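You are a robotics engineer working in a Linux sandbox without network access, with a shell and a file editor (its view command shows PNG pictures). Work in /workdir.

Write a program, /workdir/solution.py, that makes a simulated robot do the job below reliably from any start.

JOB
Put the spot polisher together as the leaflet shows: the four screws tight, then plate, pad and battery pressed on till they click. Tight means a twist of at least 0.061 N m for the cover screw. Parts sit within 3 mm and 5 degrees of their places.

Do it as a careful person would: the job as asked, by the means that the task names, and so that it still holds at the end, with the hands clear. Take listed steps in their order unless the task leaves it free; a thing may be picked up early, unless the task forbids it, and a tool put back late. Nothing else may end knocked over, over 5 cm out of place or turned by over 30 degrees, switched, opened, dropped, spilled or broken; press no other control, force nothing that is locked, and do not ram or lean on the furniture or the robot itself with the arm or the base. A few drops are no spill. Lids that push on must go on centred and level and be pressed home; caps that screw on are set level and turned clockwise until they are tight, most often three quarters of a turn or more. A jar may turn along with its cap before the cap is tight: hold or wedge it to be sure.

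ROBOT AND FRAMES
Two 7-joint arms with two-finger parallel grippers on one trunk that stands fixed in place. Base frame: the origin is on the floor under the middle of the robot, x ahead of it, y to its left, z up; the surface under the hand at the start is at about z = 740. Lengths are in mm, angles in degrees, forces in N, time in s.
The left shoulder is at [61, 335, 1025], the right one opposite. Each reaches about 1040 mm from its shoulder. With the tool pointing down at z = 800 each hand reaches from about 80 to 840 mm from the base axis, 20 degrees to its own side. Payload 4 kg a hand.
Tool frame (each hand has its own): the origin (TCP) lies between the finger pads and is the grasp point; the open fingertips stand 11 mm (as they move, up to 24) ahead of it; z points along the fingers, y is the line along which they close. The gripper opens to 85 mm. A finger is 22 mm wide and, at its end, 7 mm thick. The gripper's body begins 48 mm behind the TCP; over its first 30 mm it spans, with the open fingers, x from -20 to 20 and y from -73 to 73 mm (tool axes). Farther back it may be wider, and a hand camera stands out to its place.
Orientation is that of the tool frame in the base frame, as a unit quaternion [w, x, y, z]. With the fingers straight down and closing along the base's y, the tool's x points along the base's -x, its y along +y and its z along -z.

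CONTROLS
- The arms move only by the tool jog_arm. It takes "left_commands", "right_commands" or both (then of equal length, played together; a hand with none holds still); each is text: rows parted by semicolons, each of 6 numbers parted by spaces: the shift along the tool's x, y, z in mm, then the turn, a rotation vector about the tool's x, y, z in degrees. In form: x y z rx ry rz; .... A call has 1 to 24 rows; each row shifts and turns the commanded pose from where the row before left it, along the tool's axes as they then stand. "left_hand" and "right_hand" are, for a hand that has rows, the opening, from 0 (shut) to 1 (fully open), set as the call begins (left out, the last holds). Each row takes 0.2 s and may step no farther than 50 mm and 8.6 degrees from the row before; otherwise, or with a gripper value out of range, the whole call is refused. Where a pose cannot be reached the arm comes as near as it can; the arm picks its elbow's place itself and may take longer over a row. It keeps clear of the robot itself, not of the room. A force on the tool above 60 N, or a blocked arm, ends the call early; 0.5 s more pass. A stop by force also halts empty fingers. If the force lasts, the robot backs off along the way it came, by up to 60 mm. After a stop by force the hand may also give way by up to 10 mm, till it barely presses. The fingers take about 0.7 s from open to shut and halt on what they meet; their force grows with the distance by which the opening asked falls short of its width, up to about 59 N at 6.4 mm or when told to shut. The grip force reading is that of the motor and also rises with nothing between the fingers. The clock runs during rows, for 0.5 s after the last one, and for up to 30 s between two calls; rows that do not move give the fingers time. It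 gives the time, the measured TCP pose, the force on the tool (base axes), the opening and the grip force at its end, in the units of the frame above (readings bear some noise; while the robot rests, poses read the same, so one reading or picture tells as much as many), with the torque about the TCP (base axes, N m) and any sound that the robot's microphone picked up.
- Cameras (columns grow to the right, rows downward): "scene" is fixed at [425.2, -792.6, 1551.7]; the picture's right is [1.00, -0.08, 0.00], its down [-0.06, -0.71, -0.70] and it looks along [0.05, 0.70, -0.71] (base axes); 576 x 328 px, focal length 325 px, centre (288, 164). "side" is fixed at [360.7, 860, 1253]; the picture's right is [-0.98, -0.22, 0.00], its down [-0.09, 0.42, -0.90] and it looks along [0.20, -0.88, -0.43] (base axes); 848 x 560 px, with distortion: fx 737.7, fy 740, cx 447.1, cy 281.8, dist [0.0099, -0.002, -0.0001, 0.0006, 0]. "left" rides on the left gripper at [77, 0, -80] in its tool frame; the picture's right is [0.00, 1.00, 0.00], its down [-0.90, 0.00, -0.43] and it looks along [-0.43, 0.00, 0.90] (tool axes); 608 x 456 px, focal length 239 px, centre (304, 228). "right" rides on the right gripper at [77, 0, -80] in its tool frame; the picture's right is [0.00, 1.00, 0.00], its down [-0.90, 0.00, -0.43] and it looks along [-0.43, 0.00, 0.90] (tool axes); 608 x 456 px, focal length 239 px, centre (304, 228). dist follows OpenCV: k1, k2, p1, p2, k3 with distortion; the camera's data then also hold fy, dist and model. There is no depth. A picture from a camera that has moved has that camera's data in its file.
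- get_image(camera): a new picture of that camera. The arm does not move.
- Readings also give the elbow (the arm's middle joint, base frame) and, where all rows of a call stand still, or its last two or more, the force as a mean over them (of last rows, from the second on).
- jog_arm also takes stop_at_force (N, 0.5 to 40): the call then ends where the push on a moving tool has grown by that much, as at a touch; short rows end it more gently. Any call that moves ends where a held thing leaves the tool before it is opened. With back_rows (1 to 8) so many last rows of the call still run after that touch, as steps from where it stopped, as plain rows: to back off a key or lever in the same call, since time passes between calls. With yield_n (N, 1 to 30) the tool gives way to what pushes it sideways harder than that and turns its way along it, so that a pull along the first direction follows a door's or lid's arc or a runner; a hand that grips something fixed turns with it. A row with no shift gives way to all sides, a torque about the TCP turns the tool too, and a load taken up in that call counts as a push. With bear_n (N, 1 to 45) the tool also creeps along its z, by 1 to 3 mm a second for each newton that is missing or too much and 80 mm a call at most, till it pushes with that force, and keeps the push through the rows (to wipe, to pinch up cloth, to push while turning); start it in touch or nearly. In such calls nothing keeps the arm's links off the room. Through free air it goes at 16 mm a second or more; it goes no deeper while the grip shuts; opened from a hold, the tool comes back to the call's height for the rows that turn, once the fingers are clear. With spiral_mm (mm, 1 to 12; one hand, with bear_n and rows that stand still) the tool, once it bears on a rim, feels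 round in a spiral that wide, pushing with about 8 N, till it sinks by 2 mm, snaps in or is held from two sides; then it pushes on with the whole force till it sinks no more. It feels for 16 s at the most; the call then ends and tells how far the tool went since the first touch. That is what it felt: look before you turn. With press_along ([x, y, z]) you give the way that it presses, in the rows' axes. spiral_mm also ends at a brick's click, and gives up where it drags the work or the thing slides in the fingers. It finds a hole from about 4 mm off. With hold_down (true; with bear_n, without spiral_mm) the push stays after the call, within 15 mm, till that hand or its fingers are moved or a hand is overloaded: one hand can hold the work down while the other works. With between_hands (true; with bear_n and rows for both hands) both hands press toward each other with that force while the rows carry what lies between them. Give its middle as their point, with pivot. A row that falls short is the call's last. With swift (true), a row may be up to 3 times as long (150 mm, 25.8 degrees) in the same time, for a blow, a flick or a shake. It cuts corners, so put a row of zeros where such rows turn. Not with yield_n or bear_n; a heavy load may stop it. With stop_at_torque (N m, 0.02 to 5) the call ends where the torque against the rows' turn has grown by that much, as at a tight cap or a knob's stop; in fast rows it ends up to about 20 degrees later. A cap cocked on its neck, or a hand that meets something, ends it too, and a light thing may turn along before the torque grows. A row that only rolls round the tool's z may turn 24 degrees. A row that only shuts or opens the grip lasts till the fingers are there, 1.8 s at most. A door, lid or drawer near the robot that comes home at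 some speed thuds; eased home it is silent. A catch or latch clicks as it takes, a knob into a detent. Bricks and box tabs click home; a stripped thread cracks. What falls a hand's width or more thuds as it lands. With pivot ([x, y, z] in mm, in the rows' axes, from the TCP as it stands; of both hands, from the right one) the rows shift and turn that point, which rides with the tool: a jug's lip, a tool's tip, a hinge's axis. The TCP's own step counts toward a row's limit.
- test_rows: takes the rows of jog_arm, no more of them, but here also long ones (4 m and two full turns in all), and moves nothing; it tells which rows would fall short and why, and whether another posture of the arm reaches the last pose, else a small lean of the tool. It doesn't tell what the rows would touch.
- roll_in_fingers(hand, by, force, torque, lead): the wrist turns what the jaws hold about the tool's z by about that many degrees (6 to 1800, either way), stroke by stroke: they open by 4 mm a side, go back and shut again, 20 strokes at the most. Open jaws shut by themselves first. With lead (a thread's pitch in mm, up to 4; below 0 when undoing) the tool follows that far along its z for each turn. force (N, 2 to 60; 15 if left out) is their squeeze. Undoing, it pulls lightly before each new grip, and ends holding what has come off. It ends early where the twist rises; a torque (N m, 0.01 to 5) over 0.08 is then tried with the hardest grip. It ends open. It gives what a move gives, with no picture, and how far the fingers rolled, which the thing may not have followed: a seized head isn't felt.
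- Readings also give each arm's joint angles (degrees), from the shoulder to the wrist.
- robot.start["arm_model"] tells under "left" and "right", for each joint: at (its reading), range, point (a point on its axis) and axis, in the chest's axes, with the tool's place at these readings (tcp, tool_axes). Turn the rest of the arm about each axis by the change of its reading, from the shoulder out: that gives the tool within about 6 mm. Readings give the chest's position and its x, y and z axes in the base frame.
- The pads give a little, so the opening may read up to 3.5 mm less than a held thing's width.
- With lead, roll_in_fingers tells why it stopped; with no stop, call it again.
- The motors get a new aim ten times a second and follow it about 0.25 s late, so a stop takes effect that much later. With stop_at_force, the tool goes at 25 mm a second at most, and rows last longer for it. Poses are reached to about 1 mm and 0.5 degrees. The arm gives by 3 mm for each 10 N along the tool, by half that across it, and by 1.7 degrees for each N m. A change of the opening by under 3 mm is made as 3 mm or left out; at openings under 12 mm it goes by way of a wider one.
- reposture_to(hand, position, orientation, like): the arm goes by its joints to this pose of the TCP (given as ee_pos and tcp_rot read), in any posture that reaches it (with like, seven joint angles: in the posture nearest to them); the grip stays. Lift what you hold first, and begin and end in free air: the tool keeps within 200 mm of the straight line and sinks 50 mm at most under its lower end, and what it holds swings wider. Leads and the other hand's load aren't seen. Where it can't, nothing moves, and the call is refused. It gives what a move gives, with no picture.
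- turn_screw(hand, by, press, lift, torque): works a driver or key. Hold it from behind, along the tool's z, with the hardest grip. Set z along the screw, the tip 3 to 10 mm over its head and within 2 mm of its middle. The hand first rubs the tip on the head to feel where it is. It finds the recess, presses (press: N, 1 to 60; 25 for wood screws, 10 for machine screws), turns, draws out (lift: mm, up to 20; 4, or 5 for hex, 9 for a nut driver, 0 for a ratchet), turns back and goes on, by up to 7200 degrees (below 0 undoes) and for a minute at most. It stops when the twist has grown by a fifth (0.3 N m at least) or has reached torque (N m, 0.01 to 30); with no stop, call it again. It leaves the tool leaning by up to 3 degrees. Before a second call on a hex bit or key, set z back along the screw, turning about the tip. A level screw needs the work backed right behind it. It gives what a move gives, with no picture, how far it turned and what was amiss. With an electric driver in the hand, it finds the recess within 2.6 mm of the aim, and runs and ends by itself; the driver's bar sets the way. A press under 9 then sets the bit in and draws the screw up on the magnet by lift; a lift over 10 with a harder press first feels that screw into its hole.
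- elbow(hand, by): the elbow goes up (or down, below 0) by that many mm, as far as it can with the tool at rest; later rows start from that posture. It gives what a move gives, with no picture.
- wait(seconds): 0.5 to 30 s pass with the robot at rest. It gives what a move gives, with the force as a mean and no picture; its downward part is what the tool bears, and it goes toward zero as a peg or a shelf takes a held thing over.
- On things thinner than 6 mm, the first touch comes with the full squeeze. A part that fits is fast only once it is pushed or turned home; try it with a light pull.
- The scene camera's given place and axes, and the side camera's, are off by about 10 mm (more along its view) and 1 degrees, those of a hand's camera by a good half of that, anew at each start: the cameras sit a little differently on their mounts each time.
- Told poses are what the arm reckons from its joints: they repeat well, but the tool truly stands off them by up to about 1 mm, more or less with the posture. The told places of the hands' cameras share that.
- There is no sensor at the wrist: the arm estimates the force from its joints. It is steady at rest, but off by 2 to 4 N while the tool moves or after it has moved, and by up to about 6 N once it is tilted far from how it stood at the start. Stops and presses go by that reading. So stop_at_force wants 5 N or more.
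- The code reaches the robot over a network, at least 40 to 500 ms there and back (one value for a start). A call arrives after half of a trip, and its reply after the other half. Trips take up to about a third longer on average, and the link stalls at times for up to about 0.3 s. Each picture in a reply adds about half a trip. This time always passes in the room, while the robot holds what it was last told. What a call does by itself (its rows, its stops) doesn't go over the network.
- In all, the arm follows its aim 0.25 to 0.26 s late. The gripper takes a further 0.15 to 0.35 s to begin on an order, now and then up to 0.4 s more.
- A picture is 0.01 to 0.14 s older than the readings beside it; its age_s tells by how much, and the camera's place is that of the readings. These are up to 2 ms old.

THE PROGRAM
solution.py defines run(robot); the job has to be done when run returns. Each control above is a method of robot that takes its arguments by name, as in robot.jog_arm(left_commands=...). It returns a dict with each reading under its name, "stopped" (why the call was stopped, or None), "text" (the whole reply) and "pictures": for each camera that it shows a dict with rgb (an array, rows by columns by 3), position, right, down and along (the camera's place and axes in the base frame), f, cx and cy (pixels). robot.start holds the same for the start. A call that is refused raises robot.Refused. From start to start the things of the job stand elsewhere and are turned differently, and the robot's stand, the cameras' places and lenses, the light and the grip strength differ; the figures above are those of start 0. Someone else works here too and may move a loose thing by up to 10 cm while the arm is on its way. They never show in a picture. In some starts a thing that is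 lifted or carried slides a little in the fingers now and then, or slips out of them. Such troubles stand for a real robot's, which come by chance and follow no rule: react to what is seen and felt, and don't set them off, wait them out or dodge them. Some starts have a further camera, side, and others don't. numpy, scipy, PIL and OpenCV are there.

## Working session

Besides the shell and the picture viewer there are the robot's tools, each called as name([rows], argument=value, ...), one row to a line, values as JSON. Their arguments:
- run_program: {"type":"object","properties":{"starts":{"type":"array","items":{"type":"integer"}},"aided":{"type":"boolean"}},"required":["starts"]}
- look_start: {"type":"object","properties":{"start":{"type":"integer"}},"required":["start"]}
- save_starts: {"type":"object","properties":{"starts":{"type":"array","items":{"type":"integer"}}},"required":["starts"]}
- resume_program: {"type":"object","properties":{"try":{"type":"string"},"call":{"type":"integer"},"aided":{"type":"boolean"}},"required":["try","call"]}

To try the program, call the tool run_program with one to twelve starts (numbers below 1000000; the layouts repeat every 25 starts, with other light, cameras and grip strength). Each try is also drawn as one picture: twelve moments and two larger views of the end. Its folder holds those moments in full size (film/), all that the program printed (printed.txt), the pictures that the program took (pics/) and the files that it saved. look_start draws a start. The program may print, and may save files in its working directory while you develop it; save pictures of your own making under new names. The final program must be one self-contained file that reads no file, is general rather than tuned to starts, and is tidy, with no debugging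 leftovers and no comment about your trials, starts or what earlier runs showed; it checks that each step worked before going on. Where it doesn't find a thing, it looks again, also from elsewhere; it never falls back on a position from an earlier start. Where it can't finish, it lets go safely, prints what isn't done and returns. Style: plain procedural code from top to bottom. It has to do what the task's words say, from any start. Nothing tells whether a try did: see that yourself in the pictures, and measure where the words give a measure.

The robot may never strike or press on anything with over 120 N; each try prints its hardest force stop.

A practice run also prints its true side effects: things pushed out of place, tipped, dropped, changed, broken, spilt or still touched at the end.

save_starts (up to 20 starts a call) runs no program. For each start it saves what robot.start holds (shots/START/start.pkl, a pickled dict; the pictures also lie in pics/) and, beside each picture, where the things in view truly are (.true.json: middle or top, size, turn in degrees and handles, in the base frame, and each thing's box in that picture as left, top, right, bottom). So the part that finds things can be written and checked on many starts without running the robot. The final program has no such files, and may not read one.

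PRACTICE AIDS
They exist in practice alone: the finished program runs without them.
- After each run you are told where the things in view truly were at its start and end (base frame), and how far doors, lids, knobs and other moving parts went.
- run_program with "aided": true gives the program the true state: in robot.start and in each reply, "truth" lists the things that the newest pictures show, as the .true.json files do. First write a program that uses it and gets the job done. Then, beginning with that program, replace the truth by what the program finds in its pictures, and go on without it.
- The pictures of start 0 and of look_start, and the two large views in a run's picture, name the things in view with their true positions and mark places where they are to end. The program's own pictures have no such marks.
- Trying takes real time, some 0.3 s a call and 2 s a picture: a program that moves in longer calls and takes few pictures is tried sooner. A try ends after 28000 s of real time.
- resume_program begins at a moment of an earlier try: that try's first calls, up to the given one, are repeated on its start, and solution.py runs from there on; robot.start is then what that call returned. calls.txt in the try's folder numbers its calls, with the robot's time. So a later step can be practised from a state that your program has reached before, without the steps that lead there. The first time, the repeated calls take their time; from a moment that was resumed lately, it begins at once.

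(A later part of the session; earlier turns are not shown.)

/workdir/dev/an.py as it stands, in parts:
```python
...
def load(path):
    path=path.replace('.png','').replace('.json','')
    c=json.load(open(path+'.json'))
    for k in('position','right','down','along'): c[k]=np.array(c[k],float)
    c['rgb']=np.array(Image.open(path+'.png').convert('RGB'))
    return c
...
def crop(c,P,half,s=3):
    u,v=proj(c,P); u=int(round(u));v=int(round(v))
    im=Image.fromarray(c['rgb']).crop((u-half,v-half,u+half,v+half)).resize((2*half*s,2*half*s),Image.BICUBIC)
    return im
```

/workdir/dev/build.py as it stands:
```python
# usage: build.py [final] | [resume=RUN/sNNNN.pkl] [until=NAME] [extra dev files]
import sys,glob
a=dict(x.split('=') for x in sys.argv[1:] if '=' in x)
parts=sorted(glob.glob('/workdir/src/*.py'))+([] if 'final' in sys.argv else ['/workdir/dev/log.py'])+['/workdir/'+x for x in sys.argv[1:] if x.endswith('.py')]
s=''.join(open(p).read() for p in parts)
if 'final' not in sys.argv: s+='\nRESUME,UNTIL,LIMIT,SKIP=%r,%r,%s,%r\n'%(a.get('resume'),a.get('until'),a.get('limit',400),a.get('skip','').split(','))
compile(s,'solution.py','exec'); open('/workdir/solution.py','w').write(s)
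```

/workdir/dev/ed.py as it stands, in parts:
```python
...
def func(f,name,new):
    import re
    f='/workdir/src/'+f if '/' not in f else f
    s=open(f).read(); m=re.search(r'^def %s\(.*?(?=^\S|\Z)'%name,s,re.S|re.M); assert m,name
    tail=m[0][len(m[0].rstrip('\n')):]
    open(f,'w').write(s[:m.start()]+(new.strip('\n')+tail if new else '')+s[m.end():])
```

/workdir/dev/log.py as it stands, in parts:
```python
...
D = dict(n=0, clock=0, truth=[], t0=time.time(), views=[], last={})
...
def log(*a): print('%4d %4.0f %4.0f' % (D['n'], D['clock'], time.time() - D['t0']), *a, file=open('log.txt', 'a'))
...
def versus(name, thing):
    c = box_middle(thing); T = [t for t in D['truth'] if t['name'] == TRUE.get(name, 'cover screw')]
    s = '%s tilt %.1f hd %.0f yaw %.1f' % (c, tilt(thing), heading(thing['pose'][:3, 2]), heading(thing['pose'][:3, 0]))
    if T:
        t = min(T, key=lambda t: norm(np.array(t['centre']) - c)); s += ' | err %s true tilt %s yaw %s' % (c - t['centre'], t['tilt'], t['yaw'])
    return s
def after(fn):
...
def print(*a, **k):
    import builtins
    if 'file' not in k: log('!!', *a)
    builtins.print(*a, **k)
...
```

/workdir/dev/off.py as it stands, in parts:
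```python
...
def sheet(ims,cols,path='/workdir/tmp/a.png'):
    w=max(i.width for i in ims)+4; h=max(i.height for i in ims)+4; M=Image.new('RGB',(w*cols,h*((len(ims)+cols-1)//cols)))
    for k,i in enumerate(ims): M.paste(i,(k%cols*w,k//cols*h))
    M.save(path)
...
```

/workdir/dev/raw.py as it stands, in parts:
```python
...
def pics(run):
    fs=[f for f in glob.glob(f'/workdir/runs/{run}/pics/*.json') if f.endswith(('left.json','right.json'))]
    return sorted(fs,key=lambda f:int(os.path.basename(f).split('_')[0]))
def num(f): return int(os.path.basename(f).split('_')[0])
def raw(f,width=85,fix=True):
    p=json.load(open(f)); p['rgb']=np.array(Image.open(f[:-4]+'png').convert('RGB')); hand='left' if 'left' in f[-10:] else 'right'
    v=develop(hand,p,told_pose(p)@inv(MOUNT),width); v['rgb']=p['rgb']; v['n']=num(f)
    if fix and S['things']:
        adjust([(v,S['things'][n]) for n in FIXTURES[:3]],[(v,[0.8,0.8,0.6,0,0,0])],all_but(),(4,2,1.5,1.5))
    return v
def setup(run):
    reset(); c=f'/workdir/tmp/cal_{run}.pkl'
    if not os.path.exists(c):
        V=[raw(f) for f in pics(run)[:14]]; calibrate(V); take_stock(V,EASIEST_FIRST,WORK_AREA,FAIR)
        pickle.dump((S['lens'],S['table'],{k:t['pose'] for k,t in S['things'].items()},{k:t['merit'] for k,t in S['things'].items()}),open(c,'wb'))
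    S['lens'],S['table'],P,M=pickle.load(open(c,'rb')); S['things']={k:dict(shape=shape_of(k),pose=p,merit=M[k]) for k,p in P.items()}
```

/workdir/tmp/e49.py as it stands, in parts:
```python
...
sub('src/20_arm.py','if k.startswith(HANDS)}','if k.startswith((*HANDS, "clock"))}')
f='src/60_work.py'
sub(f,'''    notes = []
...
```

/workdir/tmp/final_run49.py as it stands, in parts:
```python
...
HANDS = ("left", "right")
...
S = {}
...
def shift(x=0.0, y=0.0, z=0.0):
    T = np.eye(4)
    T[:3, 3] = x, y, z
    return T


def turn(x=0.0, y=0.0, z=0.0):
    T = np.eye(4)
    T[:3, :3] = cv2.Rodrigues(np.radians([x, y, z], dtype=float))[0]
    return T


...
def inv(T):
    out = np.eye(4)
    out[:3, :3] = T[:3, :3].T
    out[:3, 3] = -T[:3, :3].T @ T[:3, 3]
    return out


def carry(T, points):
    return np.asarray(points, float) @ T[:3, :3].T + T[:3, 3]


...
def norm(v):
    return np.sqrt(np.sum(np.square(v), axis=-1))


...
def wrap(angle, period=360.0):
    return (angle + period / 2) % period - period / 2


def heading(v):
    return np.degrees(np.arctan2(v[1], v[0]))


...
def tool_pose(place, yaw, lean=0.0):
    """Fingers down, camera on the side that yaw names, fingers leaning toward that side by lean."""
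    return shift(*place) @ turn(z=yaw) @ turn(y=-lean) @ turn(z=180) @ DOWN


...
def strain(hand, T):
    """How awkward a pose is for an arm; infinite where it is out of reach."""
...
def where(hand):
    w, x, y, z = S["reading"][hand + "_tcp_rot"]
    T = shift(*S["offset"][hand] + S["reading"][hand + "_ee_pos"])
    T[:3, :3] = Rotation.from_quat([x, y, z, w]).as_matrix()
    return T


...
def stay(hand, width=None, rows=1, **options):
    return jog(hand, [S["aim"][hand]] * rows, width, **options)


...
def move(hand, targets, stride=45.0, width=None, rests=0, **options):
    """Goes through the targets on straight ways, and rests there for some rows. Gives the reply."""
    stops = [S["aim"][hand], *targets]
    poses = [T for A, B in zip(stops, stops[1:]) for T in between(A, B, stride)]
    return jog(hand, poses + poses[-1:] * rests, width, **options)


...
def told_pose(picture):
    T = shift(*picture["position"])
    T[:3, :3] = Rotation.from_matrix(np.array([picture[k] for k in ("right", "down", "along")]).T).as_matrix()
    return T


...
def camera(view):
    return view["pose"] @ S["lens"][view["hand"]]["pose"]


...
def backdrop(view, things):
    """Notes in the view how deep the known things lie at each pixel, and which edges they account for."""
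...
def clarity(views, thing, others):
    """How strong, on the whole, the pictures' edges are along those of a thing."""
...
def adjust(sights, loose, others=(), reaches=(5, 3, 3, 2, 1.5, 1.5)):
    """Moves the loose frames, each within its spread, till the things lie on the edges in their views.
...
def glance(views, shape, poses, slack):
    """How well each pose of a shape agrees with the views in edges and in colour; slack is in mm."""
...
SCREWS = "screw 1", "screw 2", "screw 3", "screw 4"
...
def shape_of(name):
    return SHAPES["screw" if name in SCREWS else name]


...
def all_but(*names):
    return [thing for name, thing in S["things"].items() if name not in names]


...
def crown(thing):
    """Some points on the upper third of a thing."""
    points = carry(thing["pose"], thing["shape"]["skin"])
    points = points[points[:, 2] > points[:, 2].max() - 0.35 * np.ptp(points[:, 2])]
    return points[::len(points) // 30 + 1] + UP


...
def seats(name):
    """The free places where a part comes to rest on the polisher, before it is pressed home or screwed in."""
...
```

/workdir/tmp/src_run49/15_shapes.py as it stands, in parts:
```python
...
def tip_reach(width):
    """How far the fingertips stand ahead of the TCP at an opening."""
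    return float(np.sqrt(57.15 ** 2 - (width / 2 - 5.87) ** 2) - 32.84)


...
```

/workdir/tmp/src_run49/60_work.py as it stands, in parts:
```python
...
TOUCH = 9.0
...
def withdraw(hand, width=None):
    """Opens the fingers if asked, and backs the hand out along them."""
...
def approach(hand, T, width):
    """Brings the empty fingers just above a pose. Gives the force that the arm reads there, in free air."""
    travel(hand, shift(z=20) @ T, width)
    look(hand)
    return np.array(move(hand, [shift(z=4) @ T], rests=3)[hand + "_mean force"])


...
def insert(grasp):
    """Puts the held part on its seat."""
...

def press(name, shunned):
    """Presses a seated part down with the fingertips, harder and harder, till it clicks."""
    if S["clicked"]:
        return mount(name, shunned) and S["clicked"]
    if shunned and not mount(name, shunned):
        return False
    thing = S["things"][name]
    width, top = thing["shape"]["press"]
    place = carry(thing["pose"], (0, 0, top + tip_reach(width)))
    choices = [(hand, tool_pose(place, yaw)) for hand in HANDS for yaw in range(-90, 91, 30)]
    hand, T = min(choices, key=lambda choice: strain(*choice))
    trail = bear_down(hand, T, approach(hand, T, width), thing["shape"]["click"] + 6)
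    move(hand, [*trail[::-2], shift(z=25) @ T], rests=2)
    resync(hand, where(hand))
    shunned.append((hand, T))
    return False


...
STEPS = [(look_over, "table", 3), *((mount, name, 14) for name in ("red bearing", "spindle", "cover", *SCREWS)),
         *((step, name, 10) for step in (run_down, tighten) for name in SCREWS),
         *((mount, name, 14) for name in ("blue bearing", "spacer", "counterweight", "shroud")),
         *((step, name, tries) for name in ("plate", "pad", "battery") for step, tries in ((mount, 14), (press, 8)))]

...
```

```bash
cd /workdir; cat > tmp/e50.py <<'EOF'
import sys; sys.path.insert(0,'dev'); from ed import *
f='src/60_work.py'
sub(f,'''def press(name, shunned):
''','''def turn_left(name):
    """How far a part on the spindle has still to be turned about it."""
    thing, others, seat = S["things"][name], all_but(name), seats(name)[0]
    views = look_around(crown(thing), name)
    for view in views:
        backdrop(view, others)
    poses = np.array([seat @ turn(z=angle) for angle in range(0, 360, 3)])
    thing["pose"] = poses[np.argmax(glance(views, thing["shape"], poses, 0.7))]
    adjust([(view, thing) for view in views], [(thing, [0.6, 0.6, 0.5, 0.5, 0.5, 4])], others, (2, 1.5, 1.5))
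    return wrap(heading(seat[:3, 0]) - heading(thing["pose"][:3, 0]))


def swivel(name, angle):
    """Turns a part on the spindle, with the fingertips bearing on its top on either side of the shaft."""
    place = carry(seats(name)[0], (0, 0, shape_of(name)["size"][2] + tip_reach(14)))
    choices = [(hand, tool_pose(place, yaw)) for hand in HANDS for yaw in range(-90, 91, 30)]
    hand, T = min(choices, key=lambda choice: max(strain(choice[0], choice[1] @ turn(z=a)) for a in (0, -angle)))
    approach(hand, T, 14)
    move(hand, [shift(z=-2) @ T], 1.5, rests=1, stop_at_force=TOUCH)
    stay(hand, rows=2, bear_n=8)
    S["aim"][hand] = where(hand)
    move(hand, [S["aim"][hand] @ turn(z=-angle)], rests=3, bear_n=8)
    S["aim"][hand] = where(hand)
    withdraw(hand)


def align(name, turns):
    """Turns a part back that was brushed when the next one went on."""
    angle = turn_left(name)
    if abs(angle) < (2.5 if len(turns) < 3 else 5):
        return True
    turns.append(angle)
    swivel(name, np.clip(angle, -60, 60))
    return False


def press(name, shunned):
''')
sub(f,'''("blue bearing", "spacer", "counterweight", "shroud")),
''','''("blue bearing", "spacer", "counterweight", "shroud")), (align, "counterweight", 8),
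''')
EOF
python3 tmp/e50.py; cat > tmp/x_align.py <<'EOF'

@after('turn_left')
def _(r, name): log('  turn left %.1f' % r, versus(name, S['things'][name]))
@after('swivel')
def _(r, name, angle): log('  swivelled %.1f' % angle)
def upset(name, notes):
    D['k'] = D.get('k', -1) + 1
    swivel('counterweight', [5, -9, 25, -50][D['k']] * (1 if S['things']['body']['pose'][0, 3] > 600 else -1))
    return True
_i = [s[0].__name__ for s in STEPS].index('align')
STEPS[:] = STEPS[:_i + 1] + [(upset, 'x', 1), STEPS[_i]] * 4
EOF
python3 dev/build.py limit=900 skip=screw1,screw2,screw3,screw4 tmp/x_align.py; grep -n "def tool_pose" -A5 src/*.py; grep -n "def tip_reach" -A4 src/*.py; grep -n "def wrap" -A3 src/*.py; grep -n '"spindle": build' -A5 src/15_shapes.py
cat > tmp/v6.py <<'EOF'
exec(open('dev/raw.py').read())
for run,true in (('049_start6122',-86),('049_start8329',-88),('049_start3001',-92)):
    setup(run); F={num(f):f for f in pics(run)}
    for n in ('red bearing','spindle','cover',*SCREWS,'blue bearing','spacer','counterweight','shroud'):
        S['things'].setdefault(n,dict(shape=shape_of(n),pose=np.eye(4)))
        S['things'][n].update(pose=seats(n)[0],placed=True)
    P=seats('counterweight')[0]; out=[]
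    N=sorted(F)[-48:-18]; V={n:raw(F[n]) for n in N}
    for k in range(len(N)-2):
        if N[k+2]-N[k]>6: continue
        views=[V[n] for n in N[k:k+3]]
        if max(norm(camera(v)[:3,3]-P[:3,3]) for v in views)>260: continue
        look_around=lambda *a: views
        a=turn_left('counterweight'); x=S['things']['counterweight']
        out.append('%d: %.1f (%.2f)'%(N[k],a,clarity(views,x,all_but('counterweight'))))
    print(run,'true',-90-true,out)
EOF
python3 tmp/v6.py
```

```text
src/10_head.py:88:def tool_pose(place, yaw, lean=0.0):
src/10_head.py-89-    """Fingers down, camera on the side that yaw names, fingers leaning toward that side by lean."""
src/10_head.py-90-    return shift(*place) @ turn(z=yaw) @ turn(y=-lean) @ turn(z=180) @ DOWN
src/15_shapes.py:152:def tip_reach(width):
src/15_shapes.py-153-    """How far the fingertips stand ahead of the TCP at an opening."""
src/15_shapes.py-154-    return float(np.sqrt(57.15 ** 2 - (width / 2 - 5.87) ** 2) - 32.84)
src/15_shapes.py-155-
src/15_shapes.py-156-
src/10_head.py:67:def wrap(angle, period=360.0):
src/10_head.py-68-    return (angle + period / 2) % period - period / 2
src/10_head.py-69-
src/10_head.py-70-
214:    "spindle": build(
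215-        [disc("steel", 0, 9, 3.9), disc("steel", 9, 16, 21.4), disc("steel", 16, 79, 4.9)], ["steel"], lies=[0, 30, 105],
216-        seat=shift(z=45), grips=[grip(10, 17, 78, [45, 65])]),
217-    "cover": build(
218-        [box("steel", 0, 6, 33.5, 33.5, corner=3), disc("steel", 6, 8.5, 23.5), disc("steel", 8.5, 21.3, 15.4),
219-         hole(disc("steel", 15, 21.3, 11.6)), hole(disc("steel", 0, 15, 5.7)),
049_start6122 true -4 ['805: 0.0 (0.00)', '808: 0.0 (0.00)', '811: 0.0 (0.00)', '814: 0.0 (0.00)', '817: 0.0 (0.00)', '833: -4.1 (0.71)', '835: -5.2 (0.68)', '837: -124.4 (0.49)', '840: 4.5 (0.23)', '843: 4.5 (0.23)', '861: 108.7 (0.23)', '863: -8.4 (0.28)', '880: 48.3 (0.27)', '882: 48.2 (0.27)']
049_start8329 true -2 ['903: 20.6 (0.62)', '905: 20.5 (0.62)', '907: 27.8 (0.61)', '931: -1.6 (0.71)', '933: -1.6 (0.74)', '958: 51.3 (0.28)', '960: -51.6 (0.30)', '976: 56.2 (0.28)', '979: -68.0 (0.22)', '981: -68.0 (0.22)', '983: -68.1 (0.22)', '986: 0.0 (0.00)']
049_start3001 true 2 ['717: 0.4 (0.65)', '719: 0.7 (0.62)', '743: 0.7 (0.68)', '745: 0.8 (0.67)', '747: -35.4 (0.51)', '770: 61.2 (0.24)', '772: 60.4 (0.22)', '788: 177.9 (0.23)']
```

```bash
cd /workdir; cat > tmp/e51.py <<'EOF'
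import sys; sys.path.insert(0,'dev'); from ed import *
func('src/60_work.py','turn_left','''def turn_left(name):
    """How far a part on the spindle has still to be turned about it."""
    thing, others, seat = S["things"][name], all_but(name), seats(name)[0]
    views, fits = look_around(crown(thing), name), []
    for view in views:
        backdrop(view, others)
    poses = np.array([seat @ turn(z=angle) for angle in range(0, 360, 3)])
    for doubt, pose in (0, seat), (0.04, poses[np.argmax(glance(views, thing["shape"], poses, 0.7))]):
        thing["pose"] = pose
        adjust([(view, thing) for view in views], [(thing, [0.6, 0.6, 0.5, 0.5, 0.5, 4])], others, (3, 2, 1.5, 1.5))
        fits.append((clarity(views, thing, others) - doubt, thing["pose"]))
    thing["pose"] = max(fits, key=lambda fit: fit[0])[1]
    return wrap(heading(seat[:3, 0]) - heading(thing["pose"][:3, 0]))
''')
EOF
python3 tmp/e51.py; python3 tmp/v6.py | cut -c1-330; cat > tmp/v7.py <<'EOF'
exec(open('dev/raw.py').read())
run='049_start8329'; setup(run); F={num(f):f for f in pics(run)}
P=seats('counterweight')[0]; ims=[]
for n in [k for k in sorted(F) if 880<k<940]:
    p=json.load(open(F[n])); T=told_pose(p); q=carry(inv(T),P[:3,3]); uv=np.array([p['cx'],p['cy']])+p['f']*q[:2]/q[2]
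    if q[2]>40 and q[2]<260 and (uv>15).all() and (uv<(590,420)).all():
        r=int(239*55/q[2]); im=Image.open(F[n][:-4]+'png').convert('RGB').crop((uv[0]-r,uv[1]-r,uv[0]+r,uv[1]+r)).resize((220,220),Image.BICUBIC)
        ImageDraw.Draw(im).text((3,3),'#%d'%n,fill=(255,0,0)); ims.append(im)
sheet(ims,6)
EOF
python3 tmp/v7.py
```

```text
049_start6122 true -4 ['805: 0.0 (0.00)', '808: 0.0 (0.00)', '811: 0.0 (0.00)', '814: 0.0 (0.00)', '817: 0.0 (0.00)', '833: -2.9 (0.71)', '835: -2.9 (0.70)', '837: -2.7 (0.67)', '840: -0.4 (0.34)', '843: -0.4 (0.34)', '861: 0.2 (0.24)', '863: 0.5 (0.28)', '880: -0.6 (0.25)', '882: -0.3 (0.23)']
049_start8329 true -2 ['903: -1.6 (0.71)', '905: -1.7 (0.69)', '907: -1.6 (0.70)', '931: -1.2 (0.72)', '933: -1.3 (0.74)', '958: -2.7 (0.29)', '960: -2.7 (0.32)', '976: 1.2 (0.26)', '979: -1.0 (0.22)', '981: 0.9 (0.21)', '983: -1.4 (0.20)', '986: 0.0 (0.00)']
049_start3001 true 2 ['717: 0.3 (0.65)', '719: 0.9 (0.63)', '743: 0.5 (0.67)', '745: 0.3 (0.67)', '747: -0.2 (0.66)', '770: -0.1 (0.25)', '772: -2.3 (0.23)', '788: -1.9 (0.23)']
```

View /workdir/tmp/a.png

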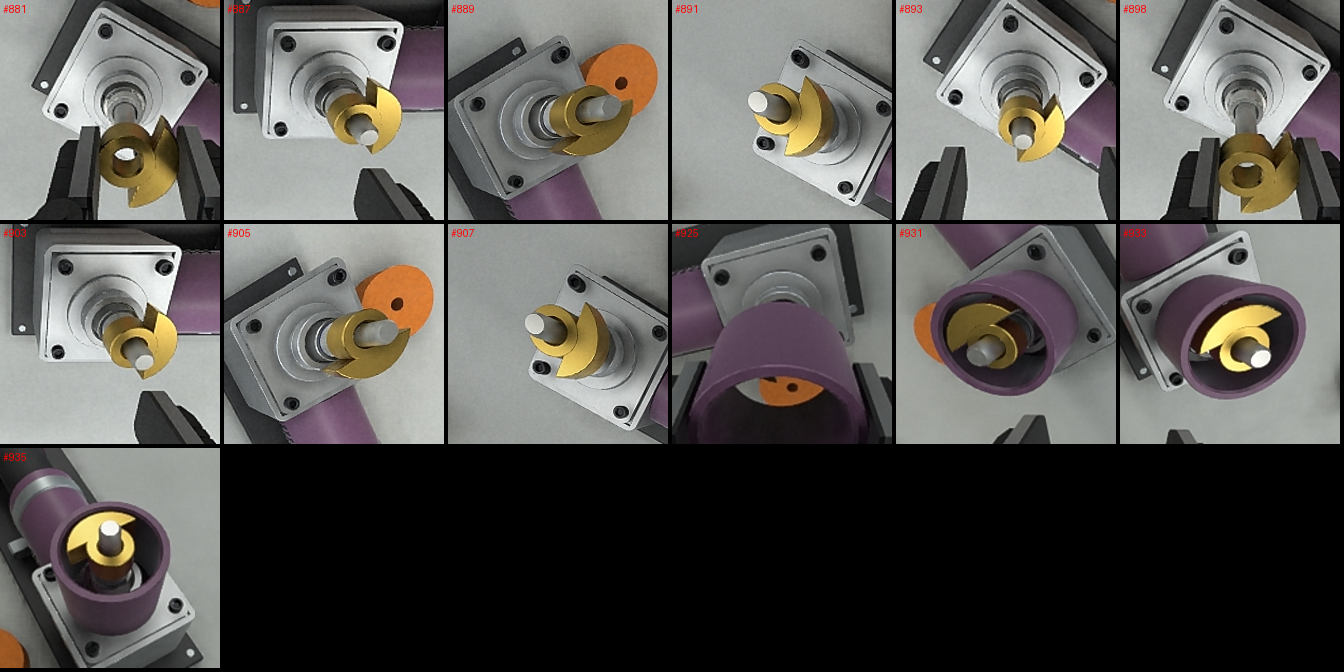

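```bash
cd /workdir; cat > tmp/e52.py <<'EOF'
import sys; sys.path.insert(0,'dev'); from ed import *
func('src/60_work.py','turn_left','''def turn_left(name):
    """How far a part on the spindle has still to be turned about it."""
    thing, others, seat = S["things"][name], all_but(name), seats(name)[0]
    views, fits = look_around(crown(thing), name), []
    for angle in range(-180, 180, 12):
        thing["pose"] = seat @ turn(z=angle)
        adjust([(view, thing) for view in views], [(thing, [0.6, 0.6, 0.5, 0.5, 0.5, 4])], others, (3, 2, 1.5, 1.5))
        fits.append((clarity(views, thing, others) - min(abs(angle), 24) / 800, thing["pose"]))
    thing["pose"] = max(fits, key=lambda fit: fit[0])[1]
    return wrap(heading(seat[:3, 0]) - heading(thing["pose"][:3, 0]))
''')
EOF
python3 tmp/e52.py; time python3 tmp/v6.py | cut -c1-250; python3 dev/build.py limit=900 skip=screw1,screw2,screw3,screw4 tmp/x_align.py
```

```text
049_start6122 true -4 ['805: 0.0 (0.00)', '808: 0.0 (0.00)', '811: 0.0 (0.00)', '814: 0.0 (0.00)', '817: 0.0 (0.00)', '833: -2.9 (0.71)', '835: -2.9 (0.70)', '837: -2.7 (0.67)', '840: -21.2 (0.45)', '843: -21.2 (0.45)', '861: -12.3 (0.26)', '863: 0.5
049_start8329 true -2 ['903: -1.6 (0.71)', '905: -1.7 (0.69)', '907: -1.6 (0.70)', '931: -1.2 (0.72)', '933: -1.3 (0.74)', '958: -2.7 (0.29)', '960: -2.7 (0.32)', '976: 1.2 (0.26)', '979: -1.0 (0.22)', '981: 13.9 (0.26)', '983: -60.4 (0.27)', '986: 0
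049_start3001 true 2 ['717: 0.3 (0.65)', '719: 0.9 (0.63)', '743: 0.5 (0.67)', '745: 0.3 (0.67)', '747: -0.2 (0.66)', '770: -0.1 (0.25)', '772: -2.3 (0.23)', '788: -1.9 (0.23)']
real	0m47.406s
user	0m47.180s
sys	0m0.798s
```

run_program(starts=[101,116,107,131], aided=true)

```text
start 101: the program ran to its end; ended at 779 s after 391 calls; force stops 0; side effects: none; picture: runs/050_start101/film.png
truly, at the start (base frame, mm): small red bearing middle [717.0, 317.0, 746.0], turned 36.0 degrees; spindle gear middle [509.0, -341.0, 780.0], turned 142.0 degrees; gear cover middle [685.0, 204.0, 751.0], turned 32.0 degrees; large blue bearing middle [559.0, 210.0, 747.0], turned 30.0 degrees; spindle spacer middle [759.0, 70.0, 744.0], turned 55.0 degrees; brass counterweight middle [532.0, 350.0, 746.0], turned -146.0 degrees; head shroud middle [617.0, 337.0, 761.0], turned 40.0 degrees; cover screw middle [461.0, -109.0, 743.0], turned -138.0 degrees; cover screw middle [492.0, -8.0, 743.0], turned 149.0 degrees; cover screw middle [679.0, -384.0, 743.0], turned -94.0 degrees; cover screw middle [505.0, -103.0, 743.0], turned -144.0 degrees; backing plate middle [472.0, 92.0, 755.0], turned -112.0 degrees; spot pad middle [737.0, -60.0, 751.0], turned 104.0 degrees; slim battery pack middle [783.0, -291.0, 770.0], turned -15.0 degrees; tee hex key middle [605.0, -345.0, 797.0], turned -90.0 degrees
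truly, at the end (base frame, mm): small red bearing middle [580.0, 90.0, 788.0], turned -174.0 degrees; spindle gear middle [580.0, 90.0, 825.0], turned -13.0 degrees; gear cover middle [580.0, 90.0, 814.0], turned 90.0 degrees; large blue bearing middle [581.0, 90.0, 825.0], turned -22.0 degrees; spindle spacer middle [581.0, 89.0, 836.0], turned 78.0 degrees; brass counterweight middle [581.0, 85.0, 847.0], turned -89.0 degrees; head shroud middle [580.0, 90.0, 830.0], turned -144.0 degrees; cover screw middle [461.0, -109.0, 743.0], turned -138.0 degrees; cover screw middle [492.0, -8.0, 743.0], turned 149.0 degrees; cover screw middle [679.0, -384.0, 743.0], turned -94.0 degrees; cover screw middle [505.0, -103.0, 743.0], turned -144.0 degrees; backing plate middle [472.0, 92.0, 755.0], turned -112.0 degrees; spot pad middle [737.0, -60.0, 751.0], turned 104.0 degrees; slim battery pack middle [783.0, -291.0, 770.0], turned -15.0 degrees; tee hex key middle [605.0, -345.0, 797.0], turned -90.0 degrees
The spot polisher is assembled.

start 116: the program ran to its end; ended at 705 s after 350 calls; force stops 0; side effects: none; picture: runs/050_start116/film.png
truly, at the start (base frame, mm): small red bearing middle [619.0, 339.0, 746.0], turned 158.0 degrees; spindle gear middle [820.0, 29.0, 780.0], turned 50.0 degrees; gear cover middle [532.0, 421.0, 751.0], turned -86.0 degrees; large blue bearing middle [773.0, 352.0, 747.0], turned 124.0 degrees; spindle spacer middle [731.0, 330.0, 744.0], turned -2.0 degrees; brass counterweight middle [531.0, 221.0, 746.0], turned 177.0 degrees; head shroud middle [500.0, 131.0, 761.0], turned 130.0 degrees; cover screw middle [553.0, -345.0, 743.0], turned -59.0 degrees; cover screw middle [786.0, -80.0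, 743.0], turned -50.0 degrees; cover screw middle [830.0, -52.0, 743.0], turned -96.0 degrees; cover screw middle [468.0, -109.0, 743.0], turned -62.0 degrees; backing plate middle [770.0, 222.0, 755.0], turned -131.0 degrees; spot pad middle [533.0, 19.0, 751.0], turned -59.0 degrees; slim battery pack middle [417.0, -177.0, 769.0], turned -132.0 degrees; tee hex key middle [655.0, -295.0, 797.0], turned -90.0 degrees
truly, at the end (base frame, mm): small red bearing middle [630.0, 140.0, 788.0], turned 150.0 degrees; spindle gear middle [630.0, 140.0, 825.0], turned 107.0 degrees; gear cover middle [630.0, 140.0, 814.0], turned -90.0 degrees; large blue bearing middle [630.0, 140.0, 825.0], turned 76.0 degrees; spindle spacer middle [631.0, 140.0, 837.0], turned 94.0 degrees; brass counterweight middle [630.0, 136.0, 847.0], turned -90.0 degrees; head shroud middle [630.0, 140.0, 830.0], turned 113.0 degrees; cover screw middle [553.0, -345.0, 743.0], turned -59.0 degrees; cover screw middle [786.0, -80.0, 743.0], turned -50.0 degrees; cover screw middle [830.0, -52.0, 743.0], turned -96.0 degrees; cover screw middle [468.0, -109.0, 743.0], turned -62.0 degrees; backing plate middle [770.0, 222.0, 755.0], turned -131.0 degrees; spot pad middle [533.0, 19.0, 751.0], turned -59.0 degrees; slim battery pack middle [417.0, -177.0, 769.0], turned -132.0 degrees; tee hex key middle [655.0, -295.0, 797.0], turned -90.0 degrees
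The spot polisher is assembled.

start 107: the program ran to its end; ended at 753 s after 370 calls; force stops 0; side effects: none; picture: runs/050_start107/film.png
truly, at the start (base frame, mm): small red bearing middle [683.0, -44.0, 746.0], turned 158.0 degrees; spindle gear middle [657.0, 70.0, 776.0], turned 60.0 degrees; gear cover middle [698.0, 233.0, 751.0], turned 171.0 degrees; large blue bearing middle [786.0, 91.0, 747.0], turned 95.0 degrees; spindle spacer middle [602.0, 235.0, 744.0], turned -4.0 degrees; brass counterweight middle [499.0, 342.0, 746.0], turned 118.0 degrees; head shroud middle [365.0, 118.0, 761.0], turned 73.0 degrees; cover screw middle [429.0, 10.0, 743.0], turned -169.0 degrees; cover screw middle [768.0, -319.0, 743.0], turned -10.0 degrees; cover screw middle [454.0, -284.0, 743.0], turned 0.0 degrees; cover screw middle [605.0, -362.0, 743.0], turned -119.0 degrees; backing plate middle [770.0, -34.0, 755.0], turned -153.0 degrees; spot pad middle [534.0, 257.0, 751.0], turned -21.0 degrees; slim battery pack middle [494.0, -196.0, 769.0], turned -25.0 degrees; tee hex key middle [605.0, -295.0, 797.0], turned -90.0 degrees
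truly, at the end (base frame, mm): small red bearing middle [580.0, 139.0, 788.0], turned 30.0 degrees; spindle gear middle [580.0, 139.0, 825.0], turned 80.0 degrees; gear cover middle [580.0, 140.0, 814.0], turned -180.0 degrees; large blue bearing middle [580.0, 139.0, 825.0], turned 126.0 degrees; spindle spacer middle [580.0, 139.0, 836.0], turned -90.0 degrees; brass counterweight middle [580.0, 134.0, 847.0], turned -90.0 degrees; head shroud middle [580.0, 140.0, 830.0], turned 165.0 degrees; cover screw middle [429.0, 10.0, 743.0], turned -169.0 degrees; cover screw middle [768.0, -319.0, 743.0], turned -10.0 degrees; cover screw middle [454.0, -284.0, 743.0], turned 0.0 degrees; cover screw middle [605.0, -362.0, 743.0], turned -119.0 degrees; backing plate middle [770.0, -34.0, 755.0], turned -153.0 degrees; spot pad middle [534.0, 257.0, 751.0], turned -21.0 degrees; slim battery pack middle [494.0, -196.0, 769.0], turned -25.0 degrees; tee hex key middle [605.0, -295.0, 797.0], turned -90.0 degrees
The spot polisher is assembled.

start 131: the program ran to its end; ended at 810 s after 375 calls; force stops 0; side effects: none; picture: runs/050_start131/film.png
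truly, at the start (base frame, mm): small red bearing middle [470.0, 331.0, 746.0], turned -142.0 degrees; spindle gear middle [799.0, -333.0, 780.0], turned -105.0 degrees; gear cover middle [807.0, 315.0, 751.0], turned 34.0 degrees; large blue bearing middle [523.0, 102.0, 747.0], turned -84.0 degrees; spindle spacer middle [819.0, 8.0, 744.0], turned -173.0 degrees; brass counterweight middle [504.0, 179.0, 746.0], turned -48.0 degrees; head shroud middle [372.0, 178.0, 761.0], turned 112.0 degrees; cover screw middle [531.0, -307.0, 743.0], turned -107.0 degrees; cover screw middle [499.0, -304.0, 743.0], turned 103.0 degrees; cover screw middle [477.0, -391.0, 743.0], turned 164.0 degrees; cover screw middle [778.0, 24.0, 743.0], turned 8.0 degrees; backing plate middle [466.0, -2.0, 755.0], turned 86.0 degrees; spot pad middle [718.0, 207.0, 751.0], turned -138.0 degrees; slim battery pack middle [822.0, -75.0, 769.0], turned -4.0 degrees; tee hex key middle [655.0, -295.0, 797.0], turned -90.0 degrees
truly, at the end (base frame, mm): small red bearing middle [631.0, 140.0, 788.0], turned 85.0 degrees; spindle gear middle [631.0, 140.0, 825.0], turned -12.0 degrees; gear cover middle [630.0, 140.0, 814.0], turned 0.0 degrees; large blue bearing middle [631.0, 139.0, 825.0], turned -71.0 degrees; spindle spacer middle [631.0, 139.0, 836.0], turned 156.0 degrees; brass counterweight middle [631.0, 135.0, 847.0], turned -94.0 degrees; head shroud middle [630.0, 140.0, 830.0], turned 52.0 degrees; cover screw middle [531.0, -307.0, 743.0], turned -107.0 degrees; cover screw middle [499.0, -304.0, 743.0], turned 103.0 degrees; cover screw middle [477.0, -391.0, 743.0], turned 164.0 degrees; cover screw middle [778.0, 24.0, 743.0], turned 8.0 degrees; backing plate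 middle [466.0, -2.0, 755.0], turned 86.0 degrees; spot pad middle [718.0, 207.0, 751.0], turned -138.0 degrees; slim battery pack middle [822.0, -75.0, 769.0], turned -4.0 degrees; tee hex key middle [655.0, -295.0, 797.0], turned -90.0 degrees
the fingers did not close on the red bearing as they should; trying again
The spot polisher is assembled.
```

```bash
cd /workdir; for s in 101 116 107 131; do echo $s; grep -E "turn left|swivelled|== align|STOP|!!" runs/050_start$s/log.txt | sed -E 's/^ *[0-9]+ +[0-9]+ +[0-9]+ +//; s/\[.*\] tilt.*true tilt [0-9]+ yaw/true/; s/turn left/L/; s/swivelled/S/; s/== align counterweight/|/' | tr '\n' ' '; echo; done; grep -A8 -m1 "bear_n': 8}" runs/050_start131/jogs.txt | cut -c1-220
```

```text
101
| L 0.4 true -91.0 S -5.0 | L 4.9 true -95.0 S 4.9 L 2.2 true -92.0 S 9.0 | L -6.2 true -83.0 S -6.2 L -4.4 true -85.0 S -4.4 L -3.0 true -86.0 S -3.0 L -0.1 true -90.0 S -25.0 | L 11.8 true -102.0 S 11.8 L 4.2 true -94.0 S 4.2 L 1.7 true -92.0 S 50.0 | L -32.1 true -57.0 S -32.1 L -14.0 true -75.0 S -14.0 L -5.6 true -84.0 S -5.6 L -1.2 true -89.0 !! The spot polisher is assembled. 
116
STOP stopped in row 3 (left hand): it sank and bears again, or is held from two sides; the commanded pose is now the measured one STOP stopped in row 3 (left hand): it sank and bears again, or is held from two sides; the commanded pose is now the measured one | L -0.5 true -90.0 S 5.0 | L -1.0 true -88.0 S -9.0 | L 1.5 true -91.0 S 25.0 | L -2.8 true -86.0 S -2.8 L -3.0 true -86.0 S -3.0 L -1.3 true -86.0 S -50.0 | L 6.4 true -97.0 S 6.4 L 6.1 true -97.0 S 6.1 L 0.4 true -90.0 !! The spot polisher is assembled. 
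107
STOP stopped in row 3 (right hand): it sank and bears again, or is held from two sides; the commanded pose is now the measured one STOP stopped in row 3 (left hand): it sank and bears again, or is held from two sides; the commanded pose is now the measured one | L -0.4 true -90.0 S -5.0 | L 0.1 true -90.0 S 9.0 | L -9.5 true -81.0 S -9.5 L -7.2 true -82.0 S -7.2 L -6.7 true -83.0 S -6.7 L -5.3 true -84.0 S -5.3 L -4.4 true -85.0 S -25.0 | L 18.6 true -110.0 S 18.6 L 7.7 true -99.0 S 7.7 L 0.9 true -91.0 S 50.0 | L -36.9 true -54.0 S -36.9 L 0.1 true -90.0 !! The spot polisher is assembled. 
131
!! the fingers did not close on the red bearing as they should; trying again | L 0.4 true -90.0 S 5.0 | L -4.2 true -85.0 S -4.2 L -2.5 true -85.0 S -9.0 | L 2.1 true -92.0 S 25.0 | L -3.8 true -84.0 S -3.8 L -1.4 true -88.0 S -50.0 | L 45.8 true -135.0 S 45.8 L 11.4 true -101.0 S 11.4 L 6.3 true -97.0 S 6.3 L 6.0 true -96.0 S 6.0 L 4.3 true -94.0 !! The spot polisher is assembled. 
248 left 2 [0. 0. 0. 0. 0. 0.] {'bear_n': 8} aim0 [630.8 139.7 875.7] -> [631.5 140.1 876.9] F [-1.3, 1.7, 6.6] w 14.0 0.1 J [17. 48. -3. 65.  3. 68. 10.] 
249 left 4 [ 0.  0.  0.  0.  0. -5.] {'bear_n': 8} aim0 [631.5 140.1 876.9] -> [631.8 139.8 877. ] F [-0.6, 1.3, 8.2] w 14.0 0.0 J [17. 48. -2. 65.  2. 67.  6.] 
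250 left 5 [  0.   0. -35.   0.   0.   0.] {} aim0 [631.8 139.8 877. ] -> [631.1 140.2 907.2] F [0.8, 2.5, -0.9] w 14.0 0.1 J [17. 46. -2. 62.  2. 72.  6.] 
251 left 9 [  7.6 -65.4  12.7   0.    0.3  34.9] {'left_hand': 1.0} aim0 [631.1 140.2 907.2] -> [679.4 187.2 894.2] F [1.0, 1.3, -0.8] w 85.3 0.1 J [  9.  52. -10.  53.   8.  75.  43.] 
253 left 14 [-123.1   43.8    1.3    7.2   12.4  -60. ] {'left_hand': 1.0} aim0 [679.1 186.9 894.2] -> [547.  218.  877.2] F [1.3, 0.8, -0.6] w 85.3 0.1 J [ 20.  28.   7. 107.   0.  31. -15.] 
255 left 9 [  6.5 122.8   1.4  -7.6   0.   29. ] {'left_hand': 1.0} aim0 [546.6 218.  877.1] -> [526.6  95.4 877.3] F [1.1, 0.9, -0.8] w 85.3 0.2 J [ 23.  30.  -5. 102.   3.  32.   1.] 
257 left 7 [ 72.  -90.2  -7.1   0.  -15.    0. ] {'left_hand': 0.16470588235294117} aim0 [527.4  95.2 878.1] -> [630.9 139.6 898.2] F [1.1, 0.5, -0.1] w 14.4 0.1 J [16. 47. -4. 64.  3. 70. 10.] 
259 left 4 [ 0.3  0.1 15.8  0.   0.   0. ] {} aim0 [630.6 139.9 897.5] -> [630.5 139.7 881.7] F [0.3, 1.4, 0.3] w 14.4 0.1 J [16. 48. -4. 65.  3. 68. 10.] 
260 left 6 [0. 0. 6. 0. 0. 0.] {'stop_at_force': 9.0} aim0 [630.8 139.7 881.7] -> [631.1 139.7 877.2] F [1.1, 0.6, 1.3] w 14.4 0.0 J [16. 48. -4. 65.  3. 67.  9.] 
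```

```bash
cd /workdir; cat > tmp/e53.py <<'EOF'
import sys; sys.path.insert(0,'dev'); from ed import *
f='src/60_work.py'
sub(f,'(2.5 if len(turns) < 3 else 5)','(2.5 if len(turns) < 9 else 5)')
sub(f,'(align, "counterweight", 8)','(align, "counterweight", 16)')
EOF
python3 tmp/e53.py; python3 dev/build.py final; diff tmp/final_run49.py solution.py; awk 'length>130' solution.py | wc -l; grep -nE "truth|pickle|open\(|RESUME" solution.py; cp solution.py tmp/final_run51.py; rm -rf tmp/src_run51; cp -r src tmp/src_run51
```

```text
1780a1781,1816
> def turn_left(name):
>     """How far a part on the spindle has still to be turned about it."""
>     thing, others, seat = S["things"][name], all_but(name), seats(name)[0]
>     views, fits = look_around(crown(thing), name), []
>     for angle in range(-180, 180, 12):
>         thing["pose"] = seat @ turn(z=angle)
>         adjust([(view, thing) for view in views], [(thing, [0.6, 0.6, 0.5, 0.5, 0.5, 4])], others, (3, 2, 1.5, 1.5))
>         fits.append((clarity(views, thing, others) - min(abs(angle), 24) / 800, thing["pose"]))
>     thing["pose"] = max(fits, key=lambda fit: fit[0])[1]
>     return wrap(heading(seat[:3, 0]) - heading(thing["pose"][:3, 0]))
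> 
> 
> def swivel(name, angle):
>     """Turns a part on the spindle, with the fingertips bearing on its top on either side of the shaft."""
>     place = carry(seats(name)[0], (0, 0, shape_of(name)["size"][2] + tip_reach(14)))
>     choices = [(hand, tool_pose(place, yaw)) for hand in HANDS for yaw in range(-90, 91, 30)]
>     hand, T = min(choices, key=lambda choice: max(strain(choice[0], choice[1] @ turn(z=a)) for a in (0, -angle)))
>     approach(hand, T, 14)
>     move(hand, [shift(z=-2) @ T], 1.5, rests=1, stop_at_force=TOUCH)
>     stay(hand, rows=2, bear_n=8)
>     S["aim"][hand] = where(hand)
>     move(hand, [S["aim"][hand] @ turn(z=-angle)], rests=3, bear_n=8)
>     S["aim"][hand] = where(hand)
>     withdraw(hand)
> 
> 
> def align(name, turns):
>     """Turns a part back that was brushed when the next one went on."""
>     angle = turn_left(name)
>     if abs(angle) < (2.5 if len(turns) < 9 else 5):
>         return True
>     turns.append(angle)
>     swivel(name, np.clip(angle, -60, 60))
>     return False
> 
> 
1845c1881
<          *((mount, name, 14) for name in ("blue bearing", "spacer", "counterweight", "shroud")),
---
>          *((mount, name, 14) for name in ("blue bearing", "spacer", "counterweight", "shroud")), (align, "counterweight", 16),
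0
```

run_program(starts=[4552,5721,1023,660])

```text
start 4552: the program ran to its end; ended at 1955 s after 859 calls; force stops 0; side effects: none; picture: runs/051_start4552/film.png
truly, at the start (base frame, mm): small red bearing middle [441.0, 107.0, 746.0], turned -171.0 degrees; spindle gear middle [786.0, -93.0, 780.0], turned -85.0 degrees; gear cover middle [673.0, 426.0, 751.0], turned -77.0 degrees; large blue bearing middle [431.0, 183.0, 747.0], turned -161.0 degrees; spindle spacer middle [509.0, 231.0, 744.0], turned 8.0 degrees; brass counterweight middle [466.0, 297.0, 746.0], turned 6.0 degrees; head shroud middle [480.0, -59.0, 761.0], turned 118.0 degrees; cover screw middle [363.0, -68.0, 743.0], turned -130.0 degrees; cover screw middle [754.0, 34.0, 743.0], turned -32.0 degrees; cover screw middle [687.0, -305.0, 743.0], turned -130.0 degrees; cover screw middle [368.0, -274.0, 743.0], turned 140.0 degrees; backing plate middle [705.0, 137.0, 755.0], turned -5.0 degrees; spot pad middle [767.0, 245.0, 751.0], turned 51.0 degrees; slim battery pack middle [891.0, -179.0, 769.0], turned 90.0 degrees; tee hex key middle [605.0, -295.0, 797.0], turned -90.0 degrees
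truly, at the end (base frame, mm): small red bearing middle [580.0, 140.0, 788.0], turned 180.0 degrees; spindle gear middle [580.0, 140.0, 825.0], turned -38.0 degrees; gear cover middle [580.0, 140.0, 814.0], turned -180.0 degrees; large blue bearing middle [580.0, 140.0, 825.0], turned 154.0 degrees; spindle spacer middle [580.0, 140.0, 836.0], turned -20.0 degrees; brass counterweight middle [580.0, 136.0, 847.0], turned -90.0 degrees; head shroud middle [580.0, 140.0, 830.0], turned -177.0 degrees; cover screw middle [553.0, 167.0, 802.0], turned 126.0 degrees; cover screw middle [607.0, 167.0, 802.0], turned 36.0 degrees; cover screw middle [607.0, 113.0, 802.0], turned 5.0 degrees; cover screw middle [553.0, 113.0, 802.0], turned -151.0 degrees; backing plate middle [580.0, 140.0, 869.0], turned -111.0 degrees; spot pad middle [580.0, 140.0, 889.0], turned 54.0 degrees; slim battery pack middle [580.0, -80.0, 809.0], turned 90.0 degrees; tee hex key middle [605.0, -295.0, 797.0], turned -90.0 degrees
The spot polisher is assembled.

start 5721: the program ran to its end; ended at 2297 s after 980 calls; force stops 0; side effects: none; picture: runs/051_start5721/film.png
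truly, at the start (base frame, mm): small red bearing middle [507.0, -71.0, 746.0], turned -82.0 degrees; spindle gear middle [808.0, -272.0, 780.0], turned -93.0 degrees; gear cover middle [666.0, 205.0, 751.0], turned 179.0 degrees; large blue bearing middle [775.0, -35.0, 747.0], turned -144.0 degrees; spindle spacer middle [698.0, 11.0, 744.0], turned -85.0 degrees; brass counterweight middle [386.0, 141.0, 746.0], turned -44.0 degrees; head shroud middle [688.0, 89.0, 761.0], turned -76.0 degrees; cover screw middle [658.0, -32.0, 743.0], turned -174.0 degrees; cover screw middle [484.0, -298.0, 743.0], turned 115.0 degrees; cover screw middle [457.0, -160.0, 743.0], turned -142.0 degrees; cover screw middle [553.0, -258.0, 743.0], turned 42.0 degrees; backing plate middle [711.0, 342.0, 755.0], turned -139.0 degrees; spot pad middle [685.0, -105.0, 751.0], turned -175.0 degrees; slim battery pack middle [599.0, -250.0, 769.0], turned 91.0 degrees; tee hex key middle [605.0, -395.0, 797.0], turned -90.0 degrees
truly, at the end (base frame, mm): small red bearing middle [580.0, 40.0, 788.0], turned -168.0 degrees; spindle gear middle [580.0, 40.0, 825.0], turned -43.0 degrees; gear cover middle [580.0, 40.0, 814.0], turned -90.0 degrees; large blue bearing middle [580.0, 40.0, 825.0], turned -133.0 degrees; spindle spacer middle [580.0, 40.0, 836.0], turned -2.0 degrees; brass counterweight middle [580.0, 36.0, 847.0], turned -91.0 degrees; head shroud middle [580.0, 40.0, 830.0], turned 135.0 degrees; cover screw middle [553.0, 13.0, 802.0], turned -108.0 degrees; cover screw middle [607.0, 13.0, 802.0], turned -112.0 degrees; cover screw middle [553.0, 67.0, 802.0], turned 102.0 degrees; cover screw middle [607.0, 67.0, 802.0], turned 83.0 degrees; backing plate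 middle [580.0, 40.0, 869.0], turned -136.0 degrees; spot pad middle [580.0, 40.0, 889.0], turned -179.0 degrees; slim battery pack middle [580.0, -180.0, 809.0], turned 90.0 degrees; tee hex key middle [605.0, -395.0, 797.0], turned -90.0 degrees
The spot polisher is assembled.

start 1023: the program ran to its end; ended at 1913 s after 854 calls; force stops 0; side effects: none; picture: runs/051_start1023/film.png
truly, at the start (base frame, mm): small red bearing middle [753.0, 314.0, 746.0], turned -66.0 degrees; spindle gear middle [655.0, -270.0, 780.0], turned -16.0 degrees; gear cover middle [523.0, 486.0, 751.0], turned -176.0 degrees; large blue bearing middle [416.0, 241.0, 747.0], turned 125.0 degrees; spindle spacer middle [488.0, 315.0, 744.0], turned 60.0 degrees; brass counterweight middle [679.0, 399.0, 746.0], turned 103.0 degrees; head shroud middle [778.0, 243.0, 761.0], turned -5.0 degrees; cover screw middle [774.0, -252.0, 743.0], turned -22.0 degrees; cover screw middle [478.0, -88.0, 743.0], turned 12.0 degrees; cover screw middle [493.0, -235.0, 743.0], turned 107.0 degrees; cover screw middle [556.0, -297.0, 743.0], turned 105.0 degrees; backing plate middle [454.0, 129.0, 755.0], turned -135.0 degrees; spot pad middle [730.0, 123.0, 751.0], turned -101.0 degrees; slim battery pack middle [786.0, -100.0, 769.0], turned 2.0 degrees; tee hex key middle [605.0, -245.0, 797.0], turned -90.0 degrees
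truly, at the end (base frame, mm): small red bearing middle [580.0, 190.0, 788.0], turned 42.0 degrees; spindle gear middle [580.0, 190.0, 825.0], turned 36.0 degrees; gear cover middle [580.0, 190.0, 814.0], turned -180.0 degrees; large blue bearing middle [580.0, 190.0, 825.0], turned 79.0 degrees; spindle spacer middle [580.0, 190.0, 836.0], turned -160.0 degrees; brass counterweight middle [580.0, 186.0, 847.0], turned -90.0 degrees; head shroud middle [579.0, 191.0, 830.0], turned -54.0 degrees; cover screw middle [607.0, 163.0, 802.0], turned -177.0 degrees; cover screw middle [553.0, 217.0, 802.0], turned 126.0 degrees; cover screw middle [607.0, 217.0, 802.0], turned 46.0 degrees; cover screw middle [553.0, 163.0, 802.0], turned 178.0 degrees; backing plate middle [580.0, 190.0, 869.0], turned 11.0 degrees; spot pad middle [580.0, 190.0, 889.0], turned 48.0 degrees; slim battery pack middle [580.0, -30.0, 809.0], turned 90.0 degrees; tee hex key middle [605.0, -245.0, 797.0], turned -90.0 degrees
The spot polisher is assembled.

start 660: the program ran to its end; ended at 2208 s after 965 calls; force stops 0; side effects: none; picture: runs/051_start660/film.png
truly, at the start (base frame, mm): small red bearing middle [728.0, 43.0, 746.0], turned -36.0 degrees; spindle gear middle [692.0, -58.0, 754.0], turned -69.0 degrees; gear cover middle [691.0, 289.0, 751.0], turned 97.0 degrees; large blue bearing middle [594.0, 250.0, 747.0], turned 57.0 degrees; spindle spacer middle [617.0, 364.0, 744.0], turned -6.0 degrees; brass counterweight middle [690.0, 121.0, 746.0], turned 162.0 degrees; head shroud middle [795.0, 30.0, 761.0], turned 164.0 degrees; cover screw middle [479.0, -176.0, 743.0], turned -85.0 degrees; cover screw middle [462.0, -282.0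, 743.0], turned 80.0 degrees; cover screw middle [421.0, -484.0, 743.0], turned -75.0 degrees; backing plate middle [469.0, -19.0, 755.0], turned 60.0 degrees; spot pad middle [707.0, -153.0, 751.0], turned 55.0 degrees; slim battery pack middle [832.0, -307.0, 769.0], turned -150.0 degrees; tee hex key middle [605.0, -395.0, 797.0], turned -90.0 degrees
truly, at the end (base frame, mm): small red bearing middle [580.0, 40.0, 788.0], turned 57.0 degrees; spindle gear middle [580.0, 40.0, 825.0], turned -86.0 degrees; gear cover middle [580.0, 40.0, 814.0], turned -180.0 degrees; large blue bearing middle [580.0, 40.0, 825.0], turned 72.0 degrees; spindle spacer middle [581.0, 40.0, 836.0], turned -38.0 degrees; brass counterweight middle [580.0, 36.0, 847.0], turned -91.0 degrees; head shroud middle [580.0, 40.0, 830.0], turned 89.0 degrees; cover screw middle [553.0, 13.0, 802.0], turned -175.0 degrees; cover screw middle [553.0, 67.0, 802.0], turned 154.0 degrees; cover screw middle [607.0, 67.0, 802.0], turned 37.0 degrees; cover screw middle [607.0, 13.0, 802.0], turned -1.0 degrees; backing plate middle [580.0, 40.0, 869.0], turned 88.0 degrees; spot pad middle [580.0, 40.0, 889.0], turned -156.0 degrees; slim battery pack middle [580.0, -180.0, 809.0], turned -90.0 degrees; tee hex key middle [605.0, -395.0, 797.0], turned -90.0 degrees
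the fingers met something on their way to screw 2; trying again
the fingers met something on their way to screw 2; trying again
the fingers met something on their way to screw 2; trying again
the shroud slipped out; trying again
the shroud slipped out; trying again
The spot polisher is assembled.
```

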